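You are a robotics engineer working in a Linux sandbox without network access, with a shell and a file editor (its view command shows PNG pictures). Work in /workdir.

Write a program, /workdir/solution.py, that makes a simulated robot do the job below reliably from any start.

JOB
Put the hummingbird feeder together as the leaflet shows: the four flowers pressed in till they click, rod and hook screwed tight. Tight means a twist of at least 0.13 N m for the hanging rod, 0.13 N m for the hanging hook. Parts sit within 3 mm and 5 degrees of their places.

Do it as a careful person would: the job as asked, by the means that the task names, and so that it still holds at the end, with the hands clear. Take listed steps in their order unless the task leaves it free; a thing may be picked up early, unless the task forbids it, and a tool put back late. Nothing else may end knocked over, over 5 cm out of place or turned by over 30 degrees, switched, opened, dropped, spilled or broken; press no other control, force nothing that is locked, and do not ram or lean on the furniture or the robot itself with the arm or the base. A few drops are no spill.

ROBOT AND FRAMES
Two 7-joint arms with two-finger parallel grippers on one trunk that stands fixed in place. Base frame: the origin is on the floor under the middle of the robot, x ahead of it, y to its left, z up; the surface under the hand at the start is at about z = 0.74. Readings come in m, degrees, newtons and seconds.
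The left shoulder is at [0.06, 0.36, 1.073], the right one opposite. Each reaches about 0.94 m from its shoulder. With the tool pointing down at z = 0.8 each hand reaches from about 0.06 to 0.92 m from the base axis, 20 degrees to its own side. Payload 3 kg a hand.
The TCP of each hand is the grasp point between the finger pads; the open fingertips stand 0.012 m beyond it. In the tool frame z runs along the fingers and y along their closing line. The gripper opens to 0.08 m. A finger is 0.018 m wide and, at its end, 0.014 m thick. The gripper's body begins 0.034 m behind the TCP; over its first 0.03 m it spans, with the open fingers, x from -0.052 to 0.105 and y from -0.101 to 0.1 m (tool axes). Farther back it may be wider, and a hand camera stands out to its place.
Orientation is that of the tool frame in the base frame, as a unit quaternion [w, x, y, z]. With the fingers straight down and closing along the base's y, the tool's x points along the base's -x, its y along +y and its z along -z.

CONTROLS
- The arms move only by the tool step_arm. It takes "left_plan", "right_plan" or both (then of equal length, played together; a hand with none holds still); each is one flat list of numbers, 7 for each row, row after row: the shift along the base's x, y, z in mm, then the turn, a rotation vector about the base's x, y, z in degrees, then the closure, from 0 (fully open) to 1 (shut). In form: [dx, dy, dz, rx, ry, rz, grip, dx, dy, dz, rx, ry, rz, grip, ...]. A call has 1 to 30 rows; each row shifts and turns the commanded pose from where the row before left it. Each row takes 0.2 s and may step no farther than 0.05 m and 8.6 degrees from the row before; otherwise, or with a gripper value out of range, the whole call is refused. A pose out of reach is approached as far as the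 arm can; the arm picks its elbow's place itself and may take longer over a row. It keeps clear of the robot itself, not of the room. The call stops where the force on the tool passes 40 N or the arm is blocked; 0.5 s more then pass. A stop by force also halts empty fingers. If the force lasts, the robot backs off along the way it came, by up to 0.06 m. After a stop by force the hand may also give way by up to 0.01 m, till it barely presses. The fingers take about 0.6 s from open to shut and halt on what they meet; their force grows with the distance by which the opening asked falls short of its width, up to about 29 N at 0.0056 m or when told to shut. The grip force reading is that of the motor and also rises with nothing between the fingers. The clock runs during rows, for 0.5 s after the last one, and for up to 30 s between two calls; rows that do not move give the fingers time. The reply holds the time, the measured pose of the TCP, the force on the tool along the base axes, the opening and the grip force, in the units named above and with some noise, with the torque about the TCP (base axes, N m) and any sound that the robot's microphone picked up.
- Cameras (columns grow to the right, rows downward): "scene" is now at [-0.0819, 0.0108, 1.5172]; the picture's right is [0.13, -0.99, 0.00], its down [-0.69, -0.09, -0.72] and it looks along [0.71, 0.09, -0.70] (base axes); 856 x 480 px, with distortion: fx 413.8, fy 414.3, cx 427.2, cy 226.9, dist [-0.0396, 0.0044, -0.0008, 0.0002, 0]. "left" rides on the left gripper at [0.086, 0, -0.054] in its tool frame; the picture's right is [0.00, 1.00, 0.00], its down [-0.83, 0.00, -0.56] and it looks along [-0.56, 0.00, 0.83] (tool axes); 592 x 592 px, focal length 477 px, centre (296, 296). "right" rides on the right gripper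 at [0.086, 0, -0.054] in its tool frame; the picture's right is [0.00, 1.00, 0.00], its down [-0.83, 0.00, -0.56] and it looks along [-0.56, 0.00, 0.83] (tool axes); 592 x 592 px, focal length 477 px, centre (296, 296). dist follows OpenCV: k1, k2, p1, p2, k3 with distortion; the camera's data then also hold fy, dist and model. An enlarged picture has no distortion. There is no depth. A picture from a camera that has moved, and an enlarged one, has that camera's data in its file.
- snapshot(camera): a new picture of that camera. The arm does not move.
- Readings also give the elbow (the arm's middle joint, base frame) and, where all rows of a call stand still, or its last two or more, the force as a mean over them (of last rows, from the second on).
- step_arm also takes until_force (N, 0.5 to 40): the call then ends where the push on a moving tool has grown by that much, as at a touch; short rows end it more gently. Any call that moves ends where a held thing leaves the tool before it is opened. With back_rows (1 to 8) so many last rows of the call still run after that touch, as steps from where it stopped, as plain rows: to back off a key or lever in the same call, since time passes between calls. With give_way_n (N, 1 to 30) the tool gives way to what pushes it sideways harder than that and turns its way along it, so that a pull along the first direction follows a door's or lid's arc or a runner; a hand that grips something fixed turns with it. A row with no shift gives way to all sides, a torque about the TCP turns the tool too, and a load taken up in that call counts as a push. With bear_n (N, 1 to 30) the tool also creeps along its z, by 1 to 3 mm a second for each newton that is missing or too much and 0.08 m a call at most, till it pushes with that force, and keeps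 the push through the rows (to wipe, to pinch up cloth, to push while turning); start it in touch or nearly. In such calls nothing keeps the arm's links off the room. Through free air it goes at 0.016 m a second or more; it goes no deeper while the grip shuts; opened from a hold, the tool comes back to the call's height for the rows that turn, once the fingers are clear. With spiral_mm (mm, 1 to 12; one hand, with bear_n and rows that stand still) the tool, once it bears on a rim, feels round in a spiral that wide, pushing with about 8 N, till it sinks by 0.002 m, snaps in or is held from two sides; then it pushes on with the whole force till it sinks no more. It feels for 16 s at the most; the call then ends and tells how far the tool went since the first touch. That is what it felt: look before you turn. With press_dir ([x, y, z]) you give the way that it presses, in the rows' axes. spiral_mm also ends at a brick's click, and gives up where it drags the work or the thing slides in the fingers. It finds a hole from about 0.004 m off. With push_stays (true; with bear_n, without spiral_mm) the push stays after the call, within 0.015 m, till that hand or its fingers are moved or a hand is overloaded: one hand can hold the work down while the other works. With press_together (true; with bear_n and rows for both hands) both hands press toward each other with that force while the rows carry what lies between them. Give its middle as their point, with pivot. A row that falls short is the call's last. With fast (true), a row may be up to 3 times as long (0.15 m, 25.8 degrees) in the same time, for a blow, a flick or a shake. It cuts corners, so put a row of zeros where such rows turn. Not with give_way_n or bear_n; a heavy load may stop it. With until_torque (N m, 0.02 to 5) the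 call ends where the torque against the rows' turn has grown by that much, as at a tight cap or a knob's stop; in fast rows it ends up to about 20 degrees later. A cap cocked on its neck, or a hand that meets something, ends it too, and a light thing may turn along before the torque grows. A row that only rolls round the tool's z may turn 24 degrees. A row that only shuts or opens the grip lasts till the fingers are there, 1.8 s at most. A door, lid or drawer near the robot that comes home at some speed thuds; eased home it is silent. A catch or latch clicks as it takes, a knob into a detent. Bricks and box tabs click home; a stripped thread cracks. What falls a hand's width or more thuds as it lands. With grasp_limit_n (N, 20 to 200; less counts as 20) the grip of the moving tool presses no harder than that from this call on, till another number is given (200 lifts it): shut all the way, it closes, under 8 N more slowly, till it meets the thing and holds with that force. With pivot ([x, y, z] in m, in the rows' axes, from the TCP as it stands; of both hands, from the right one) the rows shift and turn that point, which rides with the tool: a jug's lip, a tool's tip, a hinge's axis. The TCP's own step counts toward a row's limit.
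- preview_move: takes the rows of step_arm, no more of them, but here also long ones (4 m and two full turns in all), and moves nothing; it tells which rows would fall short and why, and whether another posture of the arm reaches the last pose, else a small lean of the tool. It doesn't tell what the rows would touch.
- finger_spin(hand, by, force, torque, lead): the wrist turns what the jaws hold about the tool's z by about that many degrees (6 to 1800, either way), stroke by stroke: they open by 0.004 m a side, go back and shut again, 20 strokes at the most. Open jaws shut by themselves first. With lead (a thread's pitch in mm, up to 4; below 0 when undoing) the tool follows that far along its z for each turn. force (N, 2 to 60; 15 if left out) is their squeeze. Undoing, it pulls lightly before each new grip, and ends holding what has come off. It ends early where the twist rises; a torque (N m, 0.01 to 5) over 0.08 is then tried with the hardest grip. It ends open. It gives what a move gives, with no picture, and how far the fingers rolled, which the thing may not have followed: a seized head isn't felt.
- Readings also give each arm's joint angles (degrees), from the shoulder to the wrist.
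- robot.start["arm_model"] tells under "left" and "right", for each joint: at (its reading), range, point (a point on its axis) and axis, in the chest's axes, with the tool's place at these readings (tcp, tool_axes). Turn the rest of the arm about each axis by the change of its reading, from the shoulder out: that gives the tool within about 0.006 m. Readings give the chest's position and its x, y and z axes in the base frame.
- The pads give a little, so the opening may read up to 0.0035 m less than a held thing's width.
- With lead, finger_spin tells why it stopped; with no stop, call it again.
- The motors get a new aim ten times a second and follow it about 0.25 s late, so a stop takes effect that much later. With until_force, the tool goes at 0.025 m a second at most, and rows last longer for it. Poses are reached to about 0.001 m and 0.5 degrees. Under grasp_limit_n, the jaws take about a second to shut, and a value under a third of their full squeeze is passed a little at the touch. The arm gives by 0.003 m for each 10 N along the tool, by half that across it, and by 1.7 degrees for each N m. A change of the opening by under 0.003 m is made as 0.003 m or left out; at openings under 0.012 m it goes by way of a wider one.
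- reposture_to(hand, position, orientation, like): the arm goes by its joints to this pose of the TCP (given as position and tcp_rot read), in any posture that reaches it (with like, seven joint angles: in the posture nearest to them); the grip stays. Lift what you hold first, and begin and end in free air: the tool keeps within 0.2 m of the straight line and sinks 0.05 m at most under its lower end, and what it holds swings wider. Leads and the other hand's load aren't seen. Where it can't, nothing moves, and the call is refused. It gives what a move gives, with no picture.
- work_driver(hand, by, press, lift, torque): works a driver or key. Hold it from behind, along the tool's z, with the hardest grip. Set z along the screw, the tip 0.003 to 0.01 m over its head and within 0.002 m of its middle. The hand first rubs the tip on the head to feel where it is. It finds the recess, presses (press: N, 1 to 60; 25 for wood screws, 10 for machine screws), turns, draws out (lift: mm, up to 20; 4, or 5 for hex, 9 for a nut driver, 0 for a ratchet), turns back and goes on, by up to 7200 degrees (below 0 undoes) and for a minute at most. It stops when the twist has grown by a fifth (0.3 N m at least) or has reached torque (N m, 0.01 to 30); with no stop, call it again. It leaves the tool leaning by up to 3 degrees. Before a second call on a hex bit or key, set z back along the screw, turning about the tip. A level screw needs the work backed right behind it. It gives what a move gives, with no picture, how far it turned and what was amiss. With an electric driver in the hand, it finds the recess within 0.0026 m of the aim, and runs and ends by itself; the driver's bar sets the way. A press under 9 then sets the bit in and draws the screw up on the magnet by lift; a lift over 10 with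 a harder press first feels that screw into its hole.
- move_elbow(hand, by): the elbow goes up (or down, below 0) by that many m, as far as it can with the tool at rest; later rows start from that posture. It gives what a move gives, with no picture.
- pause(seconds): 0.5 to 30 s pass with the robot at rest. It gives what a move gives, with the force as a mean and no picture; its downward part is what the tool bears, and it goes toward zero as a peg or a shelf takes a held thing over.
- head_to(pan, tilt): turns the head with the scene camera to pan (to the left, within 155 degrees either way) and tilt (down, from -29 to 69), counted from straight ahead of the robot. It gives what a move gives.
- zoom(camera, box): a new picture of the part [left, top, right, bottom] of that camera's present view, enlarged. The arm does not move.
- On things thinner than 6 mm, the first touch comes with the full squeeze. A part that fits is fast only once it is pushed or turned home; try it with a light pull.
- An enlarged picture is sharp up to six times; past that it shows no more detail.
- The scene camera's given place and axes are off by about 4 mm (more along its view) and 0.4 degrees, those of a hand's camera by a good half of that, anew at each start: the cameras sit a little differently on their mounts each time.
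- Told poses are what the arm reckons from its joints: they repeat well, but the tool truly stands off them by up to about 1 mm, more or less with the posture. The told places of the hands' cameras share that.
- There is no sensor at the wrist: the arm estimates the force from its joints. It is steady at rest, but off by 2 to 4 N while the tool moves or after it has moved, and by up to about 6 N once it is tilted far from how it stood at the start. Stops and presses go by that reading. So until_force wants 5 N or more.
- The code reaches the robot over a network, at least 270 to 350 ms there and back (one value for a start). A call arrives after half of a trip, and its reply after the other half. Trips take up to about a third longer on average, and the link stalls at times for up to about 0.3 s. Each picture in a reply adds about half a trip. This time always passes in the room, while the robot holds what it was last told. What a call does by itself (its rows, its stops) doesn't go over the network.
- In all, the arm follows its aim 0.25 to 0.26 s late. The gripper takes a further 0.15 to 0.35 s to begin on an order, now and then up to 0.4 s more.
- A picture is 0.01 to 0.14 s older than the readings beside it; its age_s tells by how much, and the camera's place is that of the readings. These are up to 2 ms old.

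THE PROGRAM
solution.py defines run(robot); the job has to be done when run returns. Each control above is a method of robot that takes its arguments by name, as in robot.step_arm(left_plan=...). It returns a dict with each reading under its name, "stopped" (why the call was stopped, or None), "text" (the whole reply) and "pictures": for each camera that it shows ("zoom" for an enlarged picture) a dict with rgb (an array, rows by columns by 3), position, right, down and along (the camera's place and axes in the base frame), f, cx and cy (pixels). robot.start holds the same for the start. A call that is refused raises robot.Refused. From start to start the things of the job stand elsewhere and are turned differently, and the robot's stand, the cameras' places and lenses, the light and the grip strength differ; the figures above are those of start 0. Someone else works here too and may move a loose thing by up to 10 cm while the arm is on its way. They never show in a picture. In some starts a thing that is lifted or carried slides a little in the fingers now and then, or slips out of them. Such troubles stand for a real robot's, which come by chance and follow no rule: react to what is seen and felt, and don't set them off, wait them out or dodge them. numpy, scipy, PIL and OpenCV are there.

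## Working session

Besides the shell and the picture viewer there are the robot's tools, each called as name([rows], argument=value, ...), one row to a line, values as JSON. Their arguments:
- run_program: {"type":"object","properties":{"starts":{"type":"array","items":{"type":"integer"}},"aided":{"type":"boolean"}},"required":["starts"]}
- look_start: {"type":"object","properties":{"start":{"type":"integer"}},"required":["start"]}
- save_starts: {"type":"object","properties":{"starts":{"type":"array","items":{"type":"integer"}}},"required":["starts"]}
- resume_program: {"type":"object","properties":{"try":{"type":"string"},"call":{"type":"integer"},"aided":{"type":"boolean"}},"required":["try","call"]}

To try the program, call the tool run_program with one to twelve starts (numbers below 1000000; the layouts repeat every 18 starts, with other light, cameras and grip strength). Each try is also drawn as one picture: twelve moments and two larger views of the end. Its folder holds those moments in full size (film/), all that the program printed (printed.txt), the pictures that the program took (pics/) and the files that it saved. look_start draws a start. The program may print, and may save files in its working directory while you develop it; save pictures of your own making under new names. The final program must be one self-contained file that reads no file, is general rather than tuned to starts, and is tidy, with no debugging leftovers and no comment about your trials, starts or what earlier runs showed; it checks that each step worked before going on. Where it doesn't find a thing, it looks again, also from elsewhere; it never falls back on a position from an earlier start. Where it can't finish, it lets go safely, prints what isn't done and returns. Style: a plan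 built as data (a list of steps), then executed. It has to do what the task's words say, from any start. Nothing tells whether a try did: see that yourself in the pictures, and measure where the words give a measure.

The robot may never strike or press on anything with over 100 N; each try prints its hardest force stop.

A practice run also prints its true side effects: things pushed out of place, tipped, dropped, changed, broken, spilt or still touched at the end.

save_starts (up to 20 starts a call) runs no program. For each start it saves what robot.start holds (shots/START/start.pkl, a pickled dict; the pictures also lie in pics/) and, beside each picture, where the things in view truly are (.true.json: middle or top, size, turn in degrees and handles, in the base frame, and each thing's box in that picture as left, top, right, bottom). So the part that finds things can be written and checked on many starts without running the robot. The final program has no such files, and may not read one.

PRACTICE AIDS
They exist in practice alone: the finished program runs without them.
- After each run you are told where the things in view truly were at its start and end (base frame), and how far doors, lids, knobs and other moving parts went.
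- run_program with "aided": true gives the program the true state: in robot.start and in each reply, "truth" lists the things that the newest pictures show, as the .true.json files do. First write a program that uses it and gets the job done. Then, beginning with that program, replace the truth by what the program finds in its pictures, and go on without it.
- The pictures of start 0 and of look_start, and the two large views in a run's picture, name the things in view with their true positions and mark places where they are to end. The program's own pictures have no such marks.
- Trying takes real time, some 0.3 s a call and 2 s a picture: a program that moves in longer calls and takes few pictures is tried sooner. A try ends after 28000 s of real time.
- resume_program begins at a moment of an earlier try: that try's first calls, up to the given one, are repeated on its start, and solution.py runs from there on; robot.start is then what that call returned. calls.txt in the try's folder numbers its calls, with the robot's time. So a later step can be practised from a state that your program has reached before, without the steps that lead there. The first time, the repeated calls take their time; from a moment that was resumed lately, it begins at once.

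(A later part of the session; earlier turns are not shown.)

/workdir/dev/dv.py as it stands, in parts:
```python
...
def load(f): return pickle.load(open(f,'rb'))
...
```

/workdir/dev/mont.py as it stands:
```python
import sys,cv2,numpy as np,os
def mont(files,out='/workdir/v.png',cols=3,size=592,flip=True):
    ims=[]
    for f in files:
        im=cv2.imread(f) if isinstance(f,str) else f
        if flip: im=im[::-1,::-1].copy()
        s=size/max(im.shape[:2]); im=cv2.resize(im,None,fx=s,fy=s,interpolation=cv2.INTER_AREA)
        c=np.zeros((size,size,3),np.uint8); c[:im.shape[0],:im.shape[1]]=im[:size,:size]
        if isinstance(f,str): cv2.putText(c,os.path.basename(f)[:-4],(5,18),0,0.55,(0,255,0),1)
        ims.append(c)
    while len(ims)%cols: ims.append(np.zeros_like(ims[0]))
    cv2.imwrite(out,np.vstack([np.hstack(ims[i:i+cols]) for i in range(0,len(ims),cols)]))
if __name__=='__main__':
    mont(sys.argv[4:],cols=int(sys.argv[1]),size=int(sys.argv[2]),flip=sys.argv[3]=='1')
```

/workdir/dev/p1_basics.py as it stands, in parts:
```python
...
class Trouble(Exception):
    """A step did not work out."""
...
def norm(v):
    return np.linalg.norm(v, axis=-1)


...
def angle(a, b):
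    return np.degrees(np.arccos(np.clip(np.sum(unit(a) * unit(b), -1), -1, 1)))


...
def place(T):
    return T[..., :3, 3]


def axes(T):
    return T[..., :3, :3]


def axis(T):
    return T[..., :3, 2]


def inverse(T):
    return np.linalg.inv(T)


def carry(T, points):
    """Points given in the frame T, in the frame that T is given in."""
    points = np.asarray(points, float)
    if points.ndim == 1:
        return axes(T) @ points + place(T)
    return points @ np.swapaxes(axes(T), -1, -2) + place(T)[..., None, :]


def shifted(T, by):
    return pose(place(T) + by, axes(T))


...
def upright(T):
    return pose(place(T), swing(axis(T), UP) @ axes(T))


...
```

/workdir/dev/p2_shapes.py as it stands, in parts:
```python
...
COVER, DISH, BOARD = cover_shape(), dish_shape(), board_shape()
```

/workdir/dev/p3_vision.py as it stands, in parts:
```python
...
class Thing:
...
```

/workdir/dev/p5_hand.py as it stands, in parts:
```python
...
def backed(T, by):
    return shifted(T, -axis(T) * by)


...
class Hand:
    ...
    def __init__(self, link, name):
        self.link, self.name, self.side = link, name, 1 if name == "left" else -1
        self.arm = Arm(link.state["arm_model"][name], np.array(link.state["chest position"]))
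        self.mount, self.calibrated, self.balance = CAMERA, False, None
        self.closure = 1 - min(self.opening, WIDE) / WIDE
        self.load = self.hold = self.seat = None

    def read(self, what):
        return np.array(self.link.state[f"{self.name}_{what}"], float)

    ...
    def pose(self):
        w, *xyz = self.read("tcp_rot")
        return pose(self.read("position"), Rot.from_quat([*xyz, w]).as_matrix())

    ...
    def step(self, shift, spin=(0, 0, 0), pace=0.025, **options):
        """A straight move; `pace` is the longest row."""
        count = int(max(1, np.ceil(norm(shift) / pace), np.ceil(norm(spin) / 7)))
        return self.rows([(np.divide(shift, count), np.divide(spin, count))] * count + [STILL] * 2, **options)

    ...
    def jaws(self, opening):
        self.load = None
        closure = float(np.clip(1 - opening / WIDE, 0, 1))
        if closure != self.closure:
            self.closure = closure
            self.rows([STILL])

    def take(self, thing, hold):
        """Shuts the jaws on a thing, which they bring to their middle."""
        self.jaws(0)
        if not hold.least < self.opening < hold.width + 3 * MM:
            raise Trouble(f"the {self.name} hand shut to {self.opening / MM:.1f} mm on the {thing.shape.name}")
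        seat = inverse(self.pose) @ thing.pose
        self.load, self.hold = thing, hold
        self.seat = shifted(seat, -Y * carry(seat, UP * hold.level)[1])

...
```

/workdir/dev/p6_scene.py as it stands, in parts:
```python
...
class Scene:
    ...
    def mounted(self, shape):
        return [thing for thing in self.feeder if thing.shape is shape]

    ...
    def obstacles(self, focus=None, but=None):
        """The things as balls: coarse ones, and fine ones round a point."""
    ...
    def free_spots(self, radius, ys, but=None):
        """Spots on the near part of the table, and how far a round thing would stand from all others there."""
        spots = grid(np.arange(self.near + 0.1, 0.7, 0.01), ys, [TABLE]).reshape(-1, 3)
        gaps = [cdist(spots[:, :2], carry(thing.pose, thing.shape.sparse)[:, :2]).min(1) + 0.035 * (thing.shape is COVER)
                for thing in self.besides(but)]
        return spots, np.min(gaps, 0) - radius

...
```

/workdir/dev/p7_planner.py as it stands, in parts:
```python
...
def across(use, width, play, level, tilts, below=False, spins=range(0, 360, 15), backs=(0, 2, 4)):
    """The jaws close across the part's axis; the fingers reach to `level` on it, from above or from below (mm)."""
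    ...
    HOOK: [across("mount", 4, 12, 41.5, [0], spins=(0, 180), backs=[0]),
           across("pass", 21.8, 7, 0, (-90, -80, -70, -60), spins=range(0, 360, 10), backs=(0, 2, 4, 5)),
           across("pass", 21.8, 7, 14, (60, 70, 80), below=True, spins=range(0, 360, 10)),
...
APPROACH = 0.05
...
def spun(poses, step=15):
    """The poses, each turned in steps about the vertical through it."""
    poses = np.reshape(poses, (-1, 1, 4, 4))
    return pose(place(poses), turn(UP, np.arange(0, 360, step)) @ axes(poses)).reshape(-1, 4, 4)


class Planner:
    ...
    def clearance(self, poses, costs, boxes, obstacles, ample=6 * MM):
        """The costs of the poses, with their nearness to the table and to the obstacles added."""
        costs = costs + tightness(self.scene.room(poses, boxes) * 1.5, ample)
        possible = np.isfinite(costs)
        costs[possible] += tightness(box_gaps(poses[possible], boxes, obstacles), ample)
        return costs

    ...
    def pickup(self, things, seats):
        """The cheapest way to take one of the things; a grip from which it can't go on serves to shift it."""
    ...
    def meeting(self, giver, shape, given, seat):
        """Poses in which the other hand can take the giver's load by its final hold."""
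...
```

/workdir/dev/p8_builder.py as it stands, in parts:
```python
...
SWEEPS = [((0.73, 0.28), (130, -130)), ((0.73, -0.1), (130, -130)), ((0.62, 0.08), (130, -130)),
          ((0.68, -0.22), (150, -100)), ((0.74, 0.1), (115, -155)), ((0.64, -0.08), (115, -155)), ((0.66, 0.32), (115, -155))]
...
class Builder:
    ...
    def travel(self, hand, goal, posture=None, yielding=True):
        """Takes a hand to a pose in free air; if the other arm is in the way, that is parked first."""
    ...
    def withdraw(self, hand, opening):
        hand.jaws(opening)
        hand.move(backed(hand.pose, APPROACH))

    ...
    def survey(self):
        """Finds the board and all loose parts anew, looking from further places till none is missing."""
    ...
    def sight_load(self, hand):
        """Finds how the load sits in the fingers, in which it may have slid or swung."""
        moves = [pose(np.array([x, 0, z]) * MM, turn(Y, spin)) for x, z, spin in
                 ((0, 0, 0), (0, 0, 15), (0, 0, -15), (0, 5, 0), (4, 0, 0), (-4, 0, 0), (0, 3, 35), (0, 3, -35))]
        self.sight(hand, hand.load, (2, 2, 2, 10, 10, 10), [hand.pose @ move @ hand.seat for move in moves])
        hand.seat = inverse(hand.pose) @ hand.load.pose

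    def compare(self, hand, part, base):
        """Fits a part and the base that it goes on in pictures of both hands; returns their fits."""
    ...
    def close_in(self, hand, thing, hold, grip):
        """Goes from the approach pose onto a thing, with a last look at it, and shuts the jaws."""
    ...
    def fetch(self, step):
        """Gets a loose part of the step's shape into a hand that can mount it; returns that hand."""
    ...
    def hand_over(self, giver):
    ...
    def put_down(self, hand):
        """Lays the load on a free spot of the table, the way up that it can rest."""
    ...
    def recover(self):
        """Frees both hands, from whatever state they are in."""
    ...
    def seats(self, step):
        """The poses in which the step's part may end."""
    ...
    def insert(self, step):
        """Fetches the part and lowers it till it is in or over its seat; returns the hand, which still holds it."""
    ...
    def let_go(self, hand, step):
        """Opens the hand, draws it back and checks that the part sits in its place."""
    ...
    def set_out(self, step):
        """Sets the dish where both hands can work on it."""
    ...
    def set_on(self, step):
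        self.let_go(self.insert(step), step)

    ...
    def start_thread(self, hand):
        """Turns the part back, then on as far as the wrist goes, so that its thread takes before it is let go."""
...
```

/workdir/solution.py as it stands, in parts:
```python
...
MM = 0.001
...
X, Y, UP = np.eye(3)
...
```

```bash
cd /workdir/dev; cat p8_*.py
```

```text
# ---------------------------------------------------------------- doing the work

SWEEPS = [((0.73, 0.28), (130, -130)), ((0.73, -0.1), (130, -130)), ((0.62, 0.08), (130, -130)),
          ((0.68, -0.22), (150, -100)), ((0.74, 0.1), (115, -155)), ((0.64, -0.08), (115, -155)), ((0.66, 0.32), (115, -155))]
HOVER = 0.014
POKES = [0 * X, 0 * X, *around(X * 1.2 * MM, 5), *around(X * 2.2 * MM, 7)]
TIGHTEN_AT = {"left": 20, "right": -60}
TWIST = 0.2


class Builder:
    """The skills of the two hands."""

    def __init__(self, robot):
        self.link = Link(robot)
        self.hands = [Hand(self.link, name) for name in HANDS]
        self.scene = Scene(near_edge(robot.start["pictures"]["scene"]))
        self.planner = Planner(self.scene, self.hands)
        self.other = self.planner.other
        self.part = None

    # ------------------------------------------------------------ getting about

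    def travel(self, hand, goal, posture=None, yielding=True):
        """Takes a hand to a pose in free air; if the other arm is in the way, that is parked first."""
        q, room = hand.arm.postures(goal) if posture is None else hand.arm.solve(goal, posture, rounds=8)
        if room[0] < 0:
            raise Trouble(f"a pose is out of the {hand.name} hand's reach")
        if norm(np.r_[difference(hand.pose, goal)] / np.repeat([2 * MM, 1], 3)) < 1:
            return
        route = self.planner.route(hand, goal, q[0])
        if not route and yielding:
            self.park(self.other(hand), False)
            route = self.planner.route(hand, goal, q[0])
        if not route and norm(place(goal) - place(self.parking(hand))) > 0.01:
            self.park(hand, False)
            route = self.planner.route(hand, goal, q[0])
        if not route:
            raise Trouble(f"there is no free way for the {hand.name} arm")
        (start, end), postures = route
        if norm(place(start) - place(hand.pose)) > 3 * MM:
            hand.move(start, pace=0.035)
        try:
            hand.repose(end, postures[1])
        except Refusal:
            for between in np.linspace(*postures, 4)[1:]:
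                hand.repose(hand.arm.forward(between)[0][0], between)
        if norm(place(goal) - place(end)) > 3 * MM and hand.move(goal)["stopped"]:
            raise Trouble(f"the {hand.name} hand met something on its way")

    def parking(self, hand):
        return pose([0.45, hand.side * 0.45, 1.02], DOWN)

    def park(self, hand, yielding=True):
        self.travel(hand, self.parking(hand), yielding=yielding)

    def withdraw(self, hand, opening):
        hand.jaws(opening)
        hand.move(backed(hand.pose, APPROACH))

    # ------------------------------------------------------------ finding things

    def overlook(self, centre, azimuths):
        """Two pictures of the table round a centre, from two sides."""
        pairs = sorted(zip(self.hands, azimuths), key=lambda pair: pair[0].side * (place(pair[0].pose)[1] - centre[1]))
        for first, (hand, azimuth) in zip((True, False), pairs):
            if not hand.load:
                hand.jaws(WIDE)
            self.travel(hand, pose(centre + turn(UP, azimuth) @ [0.2, 0, 0.375], tool(azimuth)), yielding=first)
        for hand in self.hands:
            if not hand.calibrated and not hand.load:
                hand.calibrate()
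            if hand.balance is None:
                hand.balance_colours()
        return [hand.look() for hand in self.hands]

    def survey(self):
        """Finds the board and all loose parts anew, looking from further places till none is missing."""
        scene = self.scene
        sweeps = SWEEPS[1:] + SWEEPS[:1] if scene.mounted(COVER) else SWEEPS
        before, scene.board, scene.loose = scene.besides(*scene.feeder), None, []
        scene.unseen = before
        for centre, azimuths in sweeps:
            centre = np.array([*centre, TABLE])
            try:
                views = self.overlook(centre, azimuths)
            except Trouble:
                continue
            self.find_feeder(views, centre)
            for shape in {DISH, COVER, BOARD}.intersection(scene.missing()):
                found = scene.find_big(shape, views, centre)
                if found is not None and abs(place(found)[1] - centre[1]) < 0.24:
                    scene.add(Thing(shape, found))
            if centre[1] < 0.2 or (centre[:2] != SWEEPS[0][0]).any() or scene.mounted(COVER):
                self.find_small(views, centre)
            scene.note_bare(views)
            if not scene.missing():
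                break
        scene.unseen = []

    def find_small(self, views, centre):
        scene, tried = self.scene, []
        for colour in ("yellow", "red"):
            while shapes := {shape for shape in scene.missing() if shape.colour == colour and shape is not COVER}:
                middles = [(lump.min(0) + lump.max(0)) / 2 for lump in lumps(colour, views, centre, scene.things)]
                point = next((p for p in middles if all(norm(p - q) > 0.015 for q in tried)), None)
                if point is None:
                    break
                radius = max(shape.radius for shape in shapes) + 0.025
                thing = recognise(shapes, [hand.look(point, radius).among(scene.things, colour, point) for hand in self.hands], point)
                if thing:
                    scene.add(thing)
                else:
                    tried.append(point)

    def find_feeder(self, views, centre):
        """Takes up the feeder's place and turn from pictures in which it may have moved; tells whether it showed."""
        scene = self.scene
        if not scene.feeder:
            return False
        base = (scene.mounted(COVER) or scene.feeder)[0]
        found = scene.find_big(base.shape, views, centre, place(base.pose)[2])
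        if found is None:
            return False
        spin = wrapped(heading(axes(found) @ X) - heading(axes(base.pose) @ X), 90)
        scene.shift_feeder(base, pose(place(found), axes(base.pose)))
        if scene.mounted(FLOWER):
            spin = scene.feeder_spin(views, 180)
        scene.shift_feeder(base, base.pose @ pose(R=turn(UP, spin)))
        return True

    def sight(self, hand, thing, doubt, starts=None):
        """Brings a thing's pose up to date from the hand's own camera, close by."""
        view = hand.look(thing.middle, thing.shape.radius + 0.012)
        view = view.among(self.scene.besides(thing), thing.shape.colour, thing.middle)
        found = best_fit(thing.shape, [thing.pose] if starts is None else starts, [view], doubt, slack=0.05)
        if found.score < SURE:
            raise Trouble(f"the {thing.shape.name} is not where it should be")
        thing.pose = found.pose

    def sight_load(self, hand):
        """Finds how the load sits in the fingers, in which it may have slid or swung."""
        moves = [pose(np.array([x, 0, z]) * MM, turn(Y, spin)) for x, z, spin in
                 ((0, 0, 0), (0, 0, 15), (0, 0, -15), (0, 5, 0), (4, 0, 0), (-4, 0, 0), (0, 3, 35), (0, 3, -35))]
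        self.sight(hand, hand.load, (2, 2, 2, 10, 10, 10), [hand.pose @ move @ hand.seat for move in moves])
        hand.seat = inverse(hand.pose) @ hand.load.pose

    def compare(self, hand, part, base):
        """Fits a part and the base that it goes on in pictures of both hands; returns their fits."""
        watcher, scene = self.other(hand), self.scene
        views = [hand.look(), watcher.look(carry(part.pose, UP * 5 * MM), max(part.shape.radius, 0.05) + 0.01)]
        views[1].screens += hand.screens()
        things, doubts = (part, base), ((3, 3, 3, 8, 8, 8), (4, 4, 1, 0.3, 0.3, 4))
        for reaches in ((6, 5, 4, 3, 2), (2, 1.5, 1, 0.7, 0.7)):
            sets = [[view.among([t for t in {*scene.things, part} if t is not thing], thing.shape.colour, part.middle)
                     for view in views] for thing in things]
            fits = fit_together([t.shape for t in things], [t.pose for t in things], sets, doubts, reaches, (0.05, 2.5))
            if reaches[0] > 2:
                part.pose, views = fits[0].pose, fits[0].views
                scene.shift_feeder(base, fits[1].pose)
        return fits

    # ------------------------------------------------------------ taking and passing parts

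    def close_in(self, hand, thing, hold, grip):
        """Goes from the approach pose onto a thing, with a last look at it, and shuts the jaws."""
        self.sight(hand, thing, (3, 3, 2, 3, 3, 3))
        goal = thing.pose @ grip
        hand.settle(backed(goal, 0.03))
        hand.move(goal, until_force=7)
        if norm(place(goal) - place(hand.pose)) > 3 * MM:
            hand.move(goal, until_force=7)
        if norm(place(goal) - place(hand.pose)) > 3 * MM:
            raise Trouble(f"the {hand.name} hand met something short of the {thing.shape.name}")
        hand.take(thing, hold)

    def fetch(self, step):
        """Gets a loose part of the step's shape into a hand that can mount it; returns that hand."""
        way = self.planner.pickup([t for t in self.scene.loose if t.shape is step.shape], self.seats(step))
        if way is None:
            raise Trouble(f"no {step.shape.name} is in sight and within reach")
        hand, thing = way.hand, way.thing
        hand.jaws(way.hold.opening)
        self.travel(hand, backed(thing.pose @ way.grip, APPROACH), way.posture)
        self.close_in(hand, thing, way.hold, way.grip)
        self.scene.loose.remove(thing)
        thing.rest = axes(upright(thing.pose) if way.final else thing.pose)
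        hand.step(UP * 0.05, pace=0.008)
        if step.base:
            self.sight_load(hand)
        return hand if way.final else self.hand_over(hand)

    def hand_over(self, giver):
        taker, thing = self.other(giver), giver.load
        meeting = self.planner.meeting(giver, thing.shape, giver.hold, giver.seat)
        if meeting is None:
            raise Trouble(f"the hands cannot meet to pass the {thing.shape.name}")
        self.travel(giver, meeting.giver.pose, meeting.giver.posture)
        taker.jaws(meeting.hold.opening)
        self.travel(taker, backed(meeting.taker.pose, APPROACH), meeting.taker.posture, yielding=False)
        self.sight_load(giver)
        seen = Thing(thing.shape, thing.pose)
        self.close_in(taker, seen, meeting.hold, meeting.grip)
        seen.rest = axes(upright(seen.pose))
        self.withdraw(giver, giver.hold.opening)
        return taker

    def put_down(self, hand):
        """Lays the load on a free spot of the table, the way up that it can rest."""
        thing, hold = hand.load, hand.hold
        spots, gaps = self.scene.free_spots(thing.shape.radius, np.arange(-0.24, 0.3, 0.02))
        spot = spots[np.argmax(np.minimum(gaps, 0.09) - 0.1 * norm(spots[:, :2] - [0.65, 0]))]
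        rest = pose(spot - UP * (thing.shape.corners @ thing.rest.T)[:, 2].min(), thing.rest)
        poses = spun(rest) @ inverse(hand.seat)
        poses = shifted(poses, UP * max(2 * MM - self.scene.room(poses, hold.boxes).max(), 0))
        options = self.planner.options(hand, poses, self.planner.clearance(poses, 0, hold.boxes, self.scene.obstacles(spot)))
        if not options:
            raise Trouble(f"there is no place to put the {thing.shape.name} down")
        self.travel(hand, shifted(options[0].pose, UP * 0.02), options[0].posture)
        hand.step(-UP * 0.021, until_force=6)
        self.scene.loose.append(thing)
        self.withdraw(hand, hold.opening)

    def recover(self):
        """Frees both hands, from whatever state they are in."""
        for hand in sorted(self.hands, key=lambda hand: hand.load is not None):
            if hand.load in self.scene.feeder or hand.load and all(h.load for h in self.hands):
                self.withdraw(hand, hand.hold.opening)
            elif hand.load:
                hand.step(UP * 0.04)
            elif box_gaps(hand.pose[None], hand.boxes(), np.vstack([self.scene.obstacles(), self.other(hand).shell()]))[0] < 0.02:
                self.withdraw(hand, hand.opening + 8 * MM if hand.closure < 1 or hand.opening > MM else 0)
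        for hand in self.hands:
            if hand.load:
                self.put_down(hand)

    # ------------------------------------------------------------ mounting parts

    def seats(self, step):
        """The poses in which the step's part may end."""
        scene = self.scene
        if step.base is None:
            dish = next((thing for thing in scene.loose if thing.shape is DISH), None)
            spots, gaps = scene.free_spots(0.096, np.arange(0, 0.24, 0.01), but=dish)
            stretch = np.max([norm(spots - hand.arm.points[0] * [1, 1, 0] - UP * TABLE) for hand in self.hands], 0)
            return pose(spots[[np.argmax(np.minimum(gaps, 0.08) - 0.1 * stretch - np.maximum(stretch - 0.74, 0))]])
        seats = scene.mounted(step.base)[0].pose @ pose(np.array(step.seats) * MM)
        return np.array([T for T in seats if all(norm(place(T) - place(t.pose)) > 0.01 for t in scene.mounted(step.shape))])

    def bring(self, hand, step):
        """Carries the load to above a seat; returns that seat."""
        seats = self.seats(step)
        best = self.planner.delivery(hand, hand.hold, hand.seat, seats)
        if best is None:
            raise Trouble(f"the {hand.name} hand cannot bring the {step.shape.name} to its place")
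        self.travel(hand, shifted(best.pose, UP * (step.rim * MM + HOVER)), best.posture)
        return seats[np.argmin(norm(place(seats) - place(hand.load.pose)))]

    def watch(self, hand, seat):
        """Sets the other hand where its camera sees the load and its seat."""
        watcher, part = self.other(hand), hand.load
        points = np.vstack([carry(part.pose, part.shape.sparse[part.shape.sparse[:, 2] < 0.025]),
                            place(seat) + circle(0.02, 0.01, n=16)])
        best = self.planner.lookout(hand, points)
        if best is None:
            raise Trouble(f"the {watcher.name} hand finds no place to watch from")
        watcher.jaws(WIDE)
        self.travel(watcher, best.pose, best.posture, yielding=False)

    def align(self, hand, base, offset):
        """Brings the load upright over its seat on the base; returns the seat as seen, or None if the base isn't there."""
        for _ in range(4):
            held, found = self.compare(hand, hand.load, base)
            if held.score < SURE:
                self.sight_load(hand)
                continue
            if found.score < SURE * 0.75:
                return None
            hand.seat = inverse(hand.pose) @ held.pose
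            seat = carry(found.pose, offset)
            goal = pose([*seat[:2], place(held.pose)[2]], axes(upright(held.pose))) @ inverse(hand.seat)
            shift, spin = difference(hand.pose, goal)
            if norm(shift) < 3 * MM and norm(spin) < 2.5:
                return seat
            hand.settle(goal)
        raise Trouble(f"the {hand.load.shape.name} does not line up with the {base.shape.name}")

    def insert(self, step):
        """Fetches the part and lowers it till it is in or over its seat; returns the hand, which still holds it."""
        hand, base = self.fetch(step), self.scene.mounted(step.base)[0]
        offset = None
        for poke in POKES:
            if offset is None:
                seat = self.bring(hand, step)
                offset = place(inverse(base.pose) @ seat)
                self.watch(hand, seat)
            seat = self.align(hand, base, offset)
            if seat is None:
                hand.step(UP * 0.04)
                centre = place(base.pose)
                if not self.find_feeder(self.overlook(np.array([*centre[:2], TABLE]), (130, -130)), centre):
                    raise Trouble("the feeder is not where it was")
                offset = None
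                continue
            above = pose(seat + poke + UP * (step.rim * MM + 3 * MM), axes(upright(hand.load.pose))) @ inverse(hand.seat)
            hand.settle(above)
            for _ in range(2):
                hand.step(-UP * (place(hand.load.pose)[2] - seat[2] + MM), until_force=6)
                if place(hand.load.pose)[2] - seat[2] < step.entered * MM:
                    self.part = Thing(step.shape, pose(carry(base.pose, offset), axes(upright(hand.load.pose))))
                    return hand
            hand.move(shifted(above, UP * (HOVER - 3 * MM)))
        raise Trouble(f"the {step.shape.name} does not go onto the {step.base.name}")

    def let_go(self, hand, step):
        """Opens the hand, draws it back and checks that the part sits in its place."""
        part, base = self.part, self.scene.mounted(step.base)[0]
        offset = place(inverse(base.pose) @ part.pose)
        self.withdraw(hand, hand.hold.opening)
        seen = Thing(part.shape, part.pose)
        found, under = self.compare(hand, seen, base)
        miss = norm(place(found.pose) - carry(under.pose, offset))
        if found.score < SURE * 0.75 or miss > 2.5 * MM or angle(axis(found.pose), UP) > 4:
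            raise Trouble(f"the {part.shape.name} does not sit in its place")
        self.scene.feeder.append(Thing(part.shape, pose(carry(base.pose, offset), axes(upright(found.pose)))))

    def set_out(self, step):
        """Sets the dish where both hands can work on it."""
        hand = self.fetch(step)
        dish, seat = hand.load, self.bring(hand, step)
        hand.step(-UP * (place(dish.pose)[2] - TABLE + 2 * MM), until_force=6)
        self.withdraw(hand, hand.hold.opening)
        dish.pose = seat
        self.sight(hand, dish, STANDING)
        self.scene.feeder.append(dish)

    def set_on(self, step):
        self.let_go(self.insert(step), step)

    def press_in(self, step):
        hand = self.insert(step)
        self.link.heard = ""
        for force in (18, 26, 35):
            hand.step(-UP * 0.02, pace=0.002, until_force=force)
            if "snap" in self.link.heard or "click" in self.link.heard:
                return self.let_go(hand, step)
        raise Trouble("the flower does not click")

    # ------------------------------------------------------------ screwing

    def screw_on(self, step):
        if not self.scene.mounted(step.shape):
            self.start_thread(self.insert(step))
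        part = self.scene.mounted(step.shape)[0]
        hand = self.come_over(part)
        for _ in range(3):
            self.run_down(hand, part)
            if self.tighten(hand, part, step):
                return
        raise Trouble(f"the {step.shape.name} does not get tight")

    def start_thread(self, hand):
        """Turns the part back, then on as far as the wrist goes, so that its thread takes before it is let go."""
        part = hand.load
        self.park(self.other(hand), False)
        hand.roll(hand.joints[6] + 190, about=place(part.pose))
        hand.roll(-295, about=place(part.pose), bear_n=7, press_dir=[0, 0, -1])
        self.scene.feeder.append(part)
        self.withdraw(hand, 0.045)

    def come_over(self, part):
        """Sets the hand that has most room there round a part on the feeder, with open jaws."""
        hold = HOLDS[part.shape][0]
        poses = upright(part.pose) @ hold.grips
        found = [(option.cost + (hand.name == "left") * 1.5 + abs(option.posture[6] + 100) / 200, hand, option)
                 for hand in self.hands for option in self.planner.options(hand, poses, np.zeros(len(poses)))]
        if not found:
            raise Trouble(f"the {part.shape.name} is out of reach")
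        _, hand, best = min(found, key=lambda entry: entry[0])
        self.park(self.other(hand))
        hand.jaws(0.045)
        self.travel(hand, backed(best.pose, APPROACH), best.posture)
        self.sight_screw(hand, part)
        if hand.move(self.screw_grip(hand, part), until_force=7)["stopped"]:
            raise Trouble(f"the {hand.name} hand met something short of the {part.shape.name}")
        return hand

    def screw_grip(self, hand, part):
        """The upright grip on a part that is nearest to the hand's pose."""
        hold = HOLDS[part.shape][0]
        spin = wrapped(heading(axes(part.pose) @ X) - hand.azimuth, 180) if part.shape.repeat else 0
        return pose(carry(part.pose, place(hold.grips[0])), tool(hand.azimuth + spin))

    def sight_screw(self, hand, part):
        """Checks that a part stands on its thread; returns by how much the feeder has turned since the last look."""
        scene, cover = self.scene, self.scene.mounted(COVER)[0]
        try:
            self.sight(hand, part, (2, 2, 1, 1, 1, 8))
        except Trouble:
            scene.feeder.remove(part)
            raise
        seen = part.pose
        scene.shift_feeder(cover, pose(place(seen), axes(cover.pose)))
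        spin = scene.feeder_spin([hand.look()], 45)
        scene.shift_feeder(cover, cover.pose @ pose(R=turn(UP, spin)))
        part.pose = upright(seen)
        return spin

    def stroke(self, hand, part, degrees):
        """One turn of the part with a light push, then half a turn back with open jaws and a look."""
        goal = self.screw_grip(hand, part)
        shift, spin = difference(hand.pose, goal)
        if norm(shift) > 0.8 * MM or norm(spin) > 1.5:
            hand.step(shift, spin)
        hand.take(part, HOLDS[part.shape][0])
        hand.roll(-degrees, bear_n=7)
        hand.jaws(0.045)
        hand.roll(180)
        return self.sight_screw(hand, part)

    def run_down(self, hand, part):
        """Screws the part down till the whole feeder turns along with it."""
        for _ in range(24):
            if abs(self.stroke(hand, part, 225 if hand.joints[6] < -120 else min(135, 105 - hand.joints[6]))) > 8:
                return
        raise Trouble(f"the {part.shape.name} does not come down on its thread")

    def tighten(self, hand, part, step):
        """Twists the seated part while the other hand holds the feeder down; tells whether the twist was felt."""
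        helper = self.other(hand)
        self.stroke(hand, part, max((hand.azimuth - TIGHTEN_AT[hand.name] + 180 + 60) % 360 - 60, 10))
        hand.settle(self.screw_grip(hand, part))
        lean = self.planner.leaning(hand)
        if lean is None:
            raise Trouble("the second hand finds no place to hold the feeder")
        helper.jaws(0)
        self.travel(helper, backed(shifted(lean.pose, UP * 8 * MM), 0.07), lean.posture, yielding=False)
        helper.move(shifted(lean.pose, UP * 8 * MM), until_force=10)
        helper.step(-UP * 0.014, until_force=5)
        helper.rows([STILL] * 4, bear_n=25, push_stays=True, press_dir=[0, 0, -1])
        for degrees in (step.past, 8, 8):
            hand.take(part, HOLDS[part.shape][0])
            hand.rows([(0 * X, -UP * degrees / 6)] * 6)
            twist = hand.twist()
            hand.jaws(0.045)
            twist -= hand.twist()
            if twist > TWIST:
                break
        helper.step(UP * 0.012)
        self.withdraw(helper, 0)
        self.park(helper, False)
        if twist > TWIST:
            self.withdraw(hand, 0.045)
        return twist > TWIST


# ---------------------------------------------------------------- the plan

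# seats: places on the base; rim: height over the seat at which the part first meets the base; entered: height at
# which it is surely in (all mm); past: turn of the hand that tightens a seated screw (degrees).
Step = namedtuple("Step", "text skill shape base seats rim entered past", defaults=(None, None, 0, 0, 0))
PLAN = [
    Step("set the dish out", Builder.set_out, DISH),
    Step("put the cover on the dish", Builder.set_on, COVER, DISH, [(0, 0, 28)], rim=22, entered=3),
    *(Step(f"press in flower {number}", Builder.press_in, FLOWER, COVER, around((52, 0, 1.9), 4), rim=8.6, entered=4)
      for number in (1, 2, 3, 4)),
    Step("screw the rod on", Builder.screw_on, ROD, COVER, [(0, 0, 24)], rim=12, entered=9, past=18),
    Step("slip the ant moat onto the rod", Builder.set_on, MOAT, ROD, [(0, 0, 94)], rim=35, entered=3),
    Step("screw the hook on", Builder.screw_on, HOOK, ROD, [(0, 0, 119)], rim=10, entered=7.5, past=26),
]
ATTEMPTS = 7


def patiently(action):
    """Repeats an action that may be interrupted by further trouble."""
    for _ in range(3):
        try:
            return action()
        except Trouble as trouble:
            print(f"  {trouble}")


def carry_out(builder, step):
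    for attempt in range(ATTEMPTS):
        try:
            if attempt or not builder.scene.things:
                builder.survey()
            step.skill(builder, step)
            return True
        except Trouble as trouble:
            print(f"{step.text}: {trouble}")
            patiently(builder.recover)
    return False


def run(robot):
    builder = Builder(robot)
    for hand in builder.hands:
        hand.calibrate()
    for number, step in enumerate(PLAN):
        if not carry_out(builder, step):
            print("Not done:", "; ".join(later.text for later in PLAN[number:]))
            break
        print("Done:", step.text)
    for hand in builder.hands:
        patiently(lambda: builder.park(hand))
```

```bash
cd /workdir/dev; cat dv.py t_plan.py x_common.py t_survey.py x15.py; cat ../runs/026_start0/printed.txt | head -50; ls ../runs/026_start0 ../runs/025_start*/ | head -60
```

```text
import sys,pickle,glob,os
sys.path.insert(0,'/workdir/dev')
for f in sorted(glob.glob('/workdir/dev/p[1-8]_*.py')): exec(compile(open(f).read(),f,'exec'))
from mont import mont
np.set_printoptions(precision=4,suppress=True,linewidth=160)
def load(f): return pickle.load(open(f,'rb'))
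def draw(view,items,crop=None):
    im=(255*(np.clip(view.rgb[:,:,::-1],0,255)/255.)**0.8).astype(np.uint8).copy()
    for shape,T in items:
        for pts,n,ft in edges(shape,T,view):
            for u in view.project(pts): cv2.circle(im,tuple(np.round(u*16).astype(int)),12,(255,255,0),-1,cv2.LINE_AA,4)
    return im
def V(d,b=1.): return View(d['pic'],d['camera'],d['screens'],b)
def bal(d):
    im=cv2.blur(d['pic']['rgb'][:400].astype(np.float32),(5,5))+1; return TABLE_HUE/np.median((im/im[...,1:2]).reshape(-1,3),0)
def survey_data(s): return load(glob.glob(f'/workdir/runs/02[345]_start{s}/survey.pkl')[0])
def scatter(sets,xr,yr,size=560,step=.2,xs=None):
    im=np.full((size,size,3),255,np.uint8); f=lambda x,y:(((np.asarray(x)-xr[0])/(xr[1]-xr[0])*size).astype(int),(size-(np.asarray(y)-yr[0])/(yr[1]-yr[0])*size).astype(int))
    for x in np.arange(xr[0],xr[1],xs or step): u=int(f(x,0)[0]); cv2.line(im,(u,0),(u,size),(220,220,220)); cv2.putText(im,f'{x:.1f}',(u,size-4),0,.35,(0,0,0))
    for y in np.arange(yr[0],yr[1],step): v=int(f(0,y)[1]); cv2.line(im,(0,v),(size,v),(220,220,220)); cv2.putText(im,f'{y:.1f}',(0,v),0,.35,(0,0,0))
    for x,y,c in sets:
        u,v=f(x,y); k=(u>=0)&(u<size)&(v>=0)&(v<size); im[v[k],u[k]]=c
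    return im
import sys,time; exec(open('/workdir/dev/dv.py').read())
SH={s.name:s for s in (FLOWER,ROD,HOOK,MOAT,COVER,DISH,BOARD)}
class Rb: pass
def world(s):
    r=Rb(); r.start=load(f'shots/{s}/start.pkl'); B=Builder(r)
    for n,T in load(f'dev/world{s}.pkl')[0]: B.scene.add(Thing(SH[n],T))
    SS=survey_data(s); b=[bal(w) for w in SS[0]['wide']]
    for S in SS: B.scene.note_bare([V(w,k) for w,k in zip(S['wide'],b)])
    return B
if __name__=='__main__':
  for s in map(int,sys.argv[1:]):
    B=world(s); sc=B.scene; out=f'{s:2d}'; t0=time.time()
    for step in PLAN:
        seats=B.seats(step)
        w=B.planner.pickup([t for t in sc.loose if t.shape is step.shape],seats)
        if w is None: out+=f' | {step.shape.name} NONE'; t=[t for t in sc.loose if t.shape is step.shape][0]
        else:
            t=w.thing; T=t.pose@w.grip
            #.delivery(w.hand,w.hold,inverse(w.grip),seats) if w.use=='mount' else B.planner.meeting(w.hand,t.shape,w.hold,inverse(w.grip))
            gap=box_gaps(T[None],w.hold.boxes,sc.obstacles(t.middle,but=t))[0]
            if w.cost>3: out+=f" | {t.shape.name[:2]}{angle(axis(t.pose),UP):.0f} {w.hand.name[0]}{dict(mount='',shift='S').get(w.use,'P')}{HOLDS[t.shape].index(w.hold)} t{angle(axis(T),-UP):.0f} g{min(gap/MM,99):.0f} {w.cost:.1f}"
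        sc.loose.remove(t); t.pose=seats[0]; sc.feeder.append(t)
        if step.shape is DISH: 0 and f' {place(t.pose)[:2].round(2)}'
    print(out,round(time.time()-t0),flush=True)
import pickle
np.set_printoptions(precision=4,suppress=True,linewidth=160)
def brief(r,h):
    keep=[l for l in r['text'].split('\n') if not l.startswith(('left','right','chest','head')) or l.startswith(tuple(h+'_'+k for k in('pos','force','wrist','open','finger')))]
    return ' | '.join(keep).replace(h+'_','')
NS=[0]
def keep(view,name,items=()):
    NS[0]+=1
    pickle.dump(dict(pic=dict(rgb=view.rgb,f=view.f,cx=view.centre[0]+.5,cy=view.centre[1]+.5),camera=view.camera,screens=view.screens,items=[(s.name,T) for s,T in items]),open(f'k{NS[0]:03d}_{name}.pkl','wb'))
    im=view.rgb[:,:,::-1].copy()
    for shape,T in items:
        for pts,n,ft in edges(shape,T,view):
            for u in view.project(pts): cv2.circle(im,tuple(np.round(u*16).astype(int)),12,(255,255,0),-1,cv2.LINE_AA,4)
    cv2.imwrite(f'k{NS[0]:03d}_{name}.png',im)
def setup(robot):
    L=Link(robot); H={h:Hand(L,h) for h in HANDS}
    return L,H['left'],H['right']
def truth(L,name): return [t for t in L.state['truth'] if name in t['name']]
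def goto(h,T):
    q,room=h.arm.posture(place(T),axes(T)); assert room[0]>0,('unreachable',place(T)); h.repose(T,q[0])
def see(h,shape,T,name,doubt=FREE,radius=None,**kw):
    v=h.look(carry(T,shape.middle),radius or shape.radius*1.3+0.004); f=fit(shape,T,[v],doubt,**kw); keep(v,name,[(shape,f.pose)])
    print(name,place(f.pose),axis(f.pose),round(f.score,2)); return f.pose
def down(yaw=0,tilt=0): return turn(UP,yaw)@turn(Y,-tilt)@DOWN
def save(L,l,r,name,**kw):
    pickle.dump(dict(model=L.state['arm_model'],mounts=(l.mount,r.mount),aims=(l.aim,r.aim),closures=(l.closure,r.closure),**kw),open(name+'.pkl','wb'))
    print('SAVED',name,'clock',L.state['clock'])
def restore(robot,f):
    S=pickle.load(open(f,'rb')); L=Link(robot); L.state['arm_model']=S['model']; L.call('pause',seconds=.5)
    l,r=[Hand(L,h) for h in HANDS]; l.mount,r.mount=S['mounts']; l.closure,r.closure=S['closures']; l.aim,r.aim=S['aims']
    return L,l,r,S
def tr(L,name):
    L.call('snapshot',camera='scene'); L.call('pause',seconds=.5); return truth(L,name)
def P(tag,rep,h): print(tag,brief(rep,h.name))
import sys,time; exec(open('/workdir/dev/dv.py').read())
WORLD={}
for s in map(int,sys.argv[2:]):
    SS=survey_data(s); B=[bal(w) for w in SS[0]['wide']]; t0=time.time(); line_=f'{s:2d}'; known=[]
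    for shape,k in ((BOARD,0),(DISH,1),(COVER,1)):
        W=[V(w,b) for w,b in zip(SS[k]['wide'],B)]
        known.append(Thing(shape,best_fit(shape,flat_guesses(shape,W,SS[k]['centre']),W,STANDING,reaches=(10,7,5,3,2,1.5,1.5),slack=1.5).pose))
    S=SS[0]; W=[V(w,b) for w,b in zip(S['wide'],B)]; tried=[]; ims=[]
    want=[FLOWER]*4+[ROD,HOOK,MOAT]
    for colour in ('yellow','red'):
        while any(w.colour==colour for w in want):
            L=[p for p in lumps(colour,W,S['centre'],known) if all(norm(p.mean(0)-q)>.02 for q in tried)]
            if not L: break
            p=(L[0].min(0)+L[0].max(0))/2; tried.append(L[0].mean(0))
            t,zz=min(S['zooms'],key=lambda z:norm(z[0]['centre']-p)); d=norm(t['centre']-p)
            Z=[V(z,b) for z,b in zip(zz,B)] if d<.035 else W
            Z=[z.among(known,colour,p) for z in Z]
            k=recognise({w for w in want if w.colour==colour},Z,p)
            if not k: line_+=f' | none d{d/MM:.0f}'; continue
            tl=angle(axis(k.pose),UP); good=k.shape.name in t['name'] and d<.035 and abs(tl-t['tilt'])<6
            line_+=f" | {k.shape.name[:4]} {k.score:.2f} {tl-t['tilt']:.0f}"+('' if good else f" BAD d{d/MM:.0f} n{len(L[0])} {t['name'][-6:]} {tl:.0f}/{t['tilt']}")
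            known.append(k); want.remove(k.shape)
            if k.score<.8: ims+=[draw(v,[(k.shape,k.pose)]) for v in fit(k.shape,k.pose,Z,(.01,)*6).views]
    print(line_,'MISSING',[w.name for w in want],round(time.time()-t0),flush=True)
    pickle.dump(([(k.shape.name,k.pose) for k in known],ims),open(f'dev/world{s}.pkl','wb'))
def run(robot):
    L,l,r=setup(robot)
    c=np.array([.60,0,.93])
    for tl,roll in ((70,0),(90,0),(70,90)):
        Rl=turn(X,-tl)@down(90); Rr=turn(X,tl)@down(-90+roll)
        Tl=pose(c-Rl[:,2]*.012+Y*.006,Rl); Tr=pose(c-Rr[:,2]*.012-Y*.006,Rr)
        print(tl,roll,Rl[:,2],Rl[:,0],[h.arm.posture(place(T),axes(T)) for h,T in ((l,Tl),(r,Tr))])
        l.jaws(.009); r.jaws(.035)
        try:
            goto(l,shifted(Tl,Y*.1+UP*.05)); goto(r,shifted(Tr,-Y*.1+UP*.05))
            l.move(Tl); r.move(shifted(Tr,-Y*.05))
            rep=r.move(Tr,until_force=8); print([x[:200] for x in rep['text'].split('\n') if not x.startswith(('left_','right_','chest','head','clock'))], difference(r.pose,Tr)[0])
            rep=r.jaws(.016); rep=l.jaws(.03); print(rep['stopped'],l.opening,r.opening)
            keep(r.look(),'h')
            l.step(Y*.1); r.step(-Y*.1); l.step(UP*.05); r.step(UP*.05)
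        except (Trouble,AssertionError) as e: print('fail',e)
70 0 [ 0.     -0.9397 -0.342 ] [-0.     -0.342   0.9397] [(array([[  5.0288,  26.7997,  16.0706, 116.4134,  88.1156,  56.8122,  40.5067]]), array([57.5866])), (array([[  5.0231,  26.8023,  16.0651, 116.4103,  88.1116,  56.8197,  40.5205]]), array([57.5897]))]
["right joints allow a turn about the tool's z of: [70.0, -250.0]"] [-0.0003  0.0001  0.0001]
None 0.0297 0.0156
90 0 [ 0. -1. -0.] [-0. -0.  1.] [(array([[ -2.8023,  35.3852,  19.9941, 114.7985,  96.1031,  73.2654,  29.1956]]), array([59.2015])), (array([[ -2.8114,  35.3895,  19.9908, 114.7952,  96.1005,  73.2712,  29.2097]]), array([59.2048]))]
["right joints allow a turn about the tool's z of: [90.0, -240.0]"] [-0.0001  0.0004  0.0001]
None 0.0306 0.0156
70 90 [ 0.     -0.9397 -0.342 ] [-0.     -0.342   0.9397] [(array([[  5.0288,  26.7997,  16.0706, 116.4134,  88.1156,  56.8122,  40.5067]]), array([57.5866])), (array([[  3.0852,  27.0729,  18.2257, 116.4236,  87.4696,  56.0235, -49.4582]]), array([57.5764]))]
["right joints allow a turn about the tool's z of: [160.0, -160.0]"] [ 0.      0.0001 -0.0007]
None 0.0299 0.0156
../runs/025_start10/:
calls.txt
film
film.png
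pics
printed.txt
solution.py
survey.pkl

../runs/025_start11/:
calls.txt
film
film.png
pics
printed.txt
solution.py
survey.pkl

../runs/025_start12/:
calls.txt
film
film.png
pics
printed.txt
solution.py
survey.pkl

../runs/025_start13/:
calls.txt
film
film.png
pics
printed.txt
solution.py
survey.pkl

../runs/025_start14/:
calls.txt
film
film.png
pics
printed.txt
solution.py
survey.pkl

../runs/025_start15/:
calls.txt
film
film.png
pics
printed.txt
solution.py
survey.pkl

../runs/025_start16/:
calls.txt
film
film.png
pics
printed.txt
```

View /workdir/start0/pics/000_scene.png

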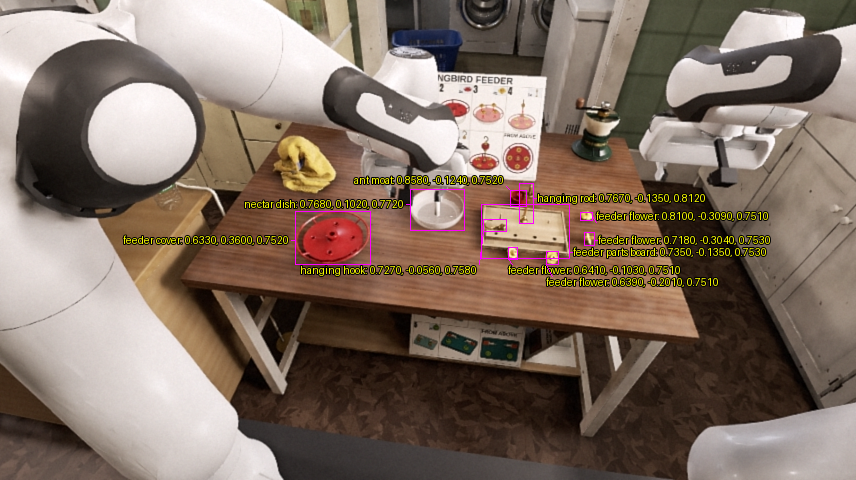

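```bash
cd /workdir/dev; python3 - <<'E'
import re
def sub(f,a,b,n=1):
    s=open(f).read(); assert s.count(a)>=1,(f,a); open(f,'w').write(s.replace(a,b) if n==0 else s.replace(a,b,n))
f='p8_builder.py'
s=open(f).read()
i=s.index('    def fetch(self, step):'); j=s.index('    def hand_over(')
s=s[:i]+'''    def fetch(self, step):
        """Gets a loose part of the step's shape into a hand that can mount it; returns that hand."""
        for _ in range(3):
            way = self.planner.pickup([t for t in self.scene.loose if t.shape is step.shape], self.seats(step))
            if way is None:
                raise Trouble(f"no {step.shape.name} is in sight and within reach")
            hand, thing = way.hand, way.thing
            hand.jaws(way.hold.opening)
            self.travel(hand, backed(thing.pose @ way.grip, APPROACH), way.posture)
            self.close_in(hand, thing, way.hold, way.grip)
            self.scene.loose.remove(thing)
            hand.step(UP * 0.05, pace=0.008)
            if step.base:
                self.sight_load(hand)
            if way.use != "shift":
                return hand if way.use == "mount" else self.hand_over(hand)
            self.put_down(hand)
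            self.survey()
        raise Trouble(f"the {step.shape.name} offers no grip by which to mount it")

'''+s[j:]
s=s.replace('''        seen = Thing(thing.shape, thing.pose)
        self.close_in(taker, seen, meeting.hold, meeting.grip)
        seen.rest = axes(upright(seen.pose))
''','''        self.close_in(taker, Thing(thing.shape, thing.pose), meeting.hold, meeting.grip)
''')
i=s.index('    def put_down(self, hand):'); j=s.index('    def recover(')
s=s[:i]+'''    def put_down(self, hand):
        """Sets the load on a free spot of the table: upright if the grip allows, else as it lay before."""
        thing, hold, scene = hand.load, hand.hold, self.scene
        spots, gaps = scene.free_spots(thing.shape.radius, np.arange(-0.24, 0.3, 0.02))
        spot = spots[np.argmax(np.minimum(gaps, 0.09) - 0.1 * norm(spots[:, :2] - [0.65, 0]))]
        for rest, drop in ((axes(upright(thing.pose)), 0), (hand.taken, 0), (hand.taken, 0.004), (hand.taken, 0.015)):
            poses = spun(pose(spot + UP * (drop - (thing.shape.corners @ rest.T)[:, 2].min()), rest)) @ inverse(hand.seat)
            options = self.planner.options(hand, poses, self.planner.clearance(poses, 0, hold.boxes, scene.obstacles(spot)))
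            if options:
                self.travel(hand, shifted(options[0].pose, UP * 0.02), options[0].posture)
                hand.step(-UP * 0.021, until_force=6)
                scene.loose.append(thing)
                return self.withdraw(hand, hold.opening)
        raise Trouble(f"there is no place to put the {thing.shape.name} down")

'''+s[j:]
s=s.replace('''        self.part = None
''','')
s=s.replace('''            if centre[1] < 0.2 or (centre[:2] != SWEEPS[0][0]).any() or scene.mounted(COVER):''','''            if scene.board or centre[1] < 0.2:''')
s=s.replace('''                    self.part = Thing(step.shape, pose(carry(base.pose, offset), axes(upright(hand.load.pose))))
                    return hand
''','''                    return hand, Thing(step.shape, pose(carry(base.pose, offset), axes(upright(hand.load.pose))))
''')
s=s.replace('''"""Fetches the part and lowers it till it is in or over its seat; returns the hand, which still holds it."""''','''"""Fetches the part and lowers it into its seat; returns the hand, which still holds it, and the part as seated."""''')
i=s.index('    def let_go(self, hand, step):'); j=s.index('    def set_out(')
s=s[:i]+s[j:]
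i=s.index('    def set_on(self, step):'); j=s.index('    # ------------------------------------------------------------ screwing')
s=s[:i]+'''    def set_on(self, step):
        """Lays a part on its seat and checks that it stays there."""
        hand, part = self.insert(step)
        base = self.scene.mounted(step.base)[0]
        self.withdraw(hand, hand.hold.opening)
        found, under = self.compare(hand, part, base)
        miss = norm(place(found.pose) - carry(under.pose, np.array(step.seats[0]) * MM))
        if found.score < SURE * 0.75 or miss > 2.5 * MM or angle(axis(found.pose), UP) > 4:
            raise Trouble(f"the {part.shape.name} does not sit in its place")
        part.pose = pose(carry(base.pose, np.array(step.seats[0]) * MM), axes(upright(found.pose)))
        self.scene.feeder.append(part)

    def press_in(self, step):
        """Presses a part into its seat till it clicks."""
        self.link.heard = ""
        hand, part = self.insert(step)
        for force in (18, 26, 35):
            hand.step(-UP * 0.02, pace=0.002, until_force=force)
            if "snap" in self.link.heard or "click" in self.link.heard:
                self.scene.feeder.append(part)
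                return self.withdraw(hand, hand.hold.opening)
        raise Trouble(f"the {part.shape.name} does not click")

'''+s[j:]
s=s.replace("self.start_thread(self.insert(step))","self.start_thread(self.insert(step)[0])")
open(f,'w').write(s+('' if s.endswith('\n') else '\n'))
sub('p5_hand.py','self.load = self.hold = self.seat = None','self.load = self.hold = self.seat = self.taken = None')
sub('p5_hand.py','        self.load, self.hold = thing, hold\n','        self.load, self.hold, self.taken = thing, hold, axes(thing.pose)\n')
sub('p7_planner.py','across("pass", 21.8, 7, 0, (-90, -80, -70, -60), spins','across("pass", 21.8, 7, 0, (-90, -85), spins')
E
cd /workdir; export OMP_NUM_THREADS=1 OPENBLAS_NUM_THREADS=1
(python3 dev/t_plan.py 0 1 2 3 4 5 6 7 8 > /tmp/a.txt 2>&1 &  python3 dev/t_plan.py 9 10 11 12 13 14 15 16 17 > /tmp/b.txt 2>&1; wait); cat /tmp/a.txt /tmp/b.txt; cat runs/026_start0/calls.txt | head -8; ls runs/*/ | head -3; python3 -c "
import json;print(open('start0/pics/000_scene.json').read()[:600])"; ls shots/0 shots/0/pics
```

```text
 0 | fl124 rP1 t13 g16 5.2 | fl178 rP1 t22 g37 6.9 | ho91 rS4 t4 g1 16.8 12
 1 | fl42 l0 t13 g3 4.6 | fl122 rP1 t8 g7 5.3 14
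 2 | ho100 lS4 t10 g3 13.0 6
 3 | fl178 rP1 t22 g21 6.7 | fl42 r0 t23 g1 8.4 | ho97 rP2 t6 g1 10.4 11
 4 | ho90 rP1 t9 g3 8.2 7
 5 | fl179 rP1 t20 g41 6.7 | ho98 rS4 t11 g8 11.9 8
 6 | fl40 r0 t10 g2 4.7 | fl120 rP1 t15 g38 5.8 | fl179 rP1 t21 g23 7.1 | ho98 rS4 t17 g8 11.6 23
 7 | ho84 lP1 t2 g15 5.6 9
 8 | fl123 lP1 t25 g42 5.1 | fl42 r0 t13 g3 5.3 | ho98 rS4 t16 g7 11.8 10
 9 | fl180 rP1 t20 g33 6.5 | ho101 rS4 t11 g3 12.8 11
10 | ho94 lS4 t19 g7 12.8 8
11 | fl179 lP1 t31 g17 6.4 | fl178 rP1 t30 g14 6.6 | ho84 rP1 t2 g25 6.9 16
12 | fl122 rP1 t25 g55 5.3 | fl179 rP1 t20 g39 6.4 | hook NONE 18
13 | fl179 lP1 t21 g21 6.6 | ho84 lP1 t6 g6 5.6 12
14 | fl179 rP1 t21 g29 6.9 | fl179 lP1 t1 g9 7.0 | ro0 rS2 t20 g60 11.7 15
15 | fl179 rP1 t19 g18 6.5 10
16 | fl180 rP1 t20 g31 6.5 | ho98 rS4 t10 g10 11.6 11
17 | ho98 rS4 t11 g10 11.6 8
1 1.4 s step_arm
2 2.8 s step_arm
3 5.8 s reposture_to
4 8.8 s reposture_to
5 10.8 s step_arm
6 12.7 s step_arm
7 15.9 s step_arm
8 17.4 s step_arm
runs/002_start1/:
calls.txt
film
{"position": [-0.0819, 0.0108, 1.5172], "right": [0.1308, -0.9914, 0.0], "down": [-0.692, -0.0913, -0.7161], "along": [0.7099, 0.0936, -0.698], "f": 413.8, "cx": 427.2, "cy": 226.9, "fy": 414.3, "dist": [-0.0396, 0.0044, -0.0008, 0.0002, 0], "model": "radial", "age_s": 0.047}
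shots/0:
pics
start.pkl

shots/0/pics:
000_left.json
000_left.png
000_left.true.json
000_right.json
000_right.png
000_right.true.json
000_scene.json
000_scene.png
000_scene.true.json
```

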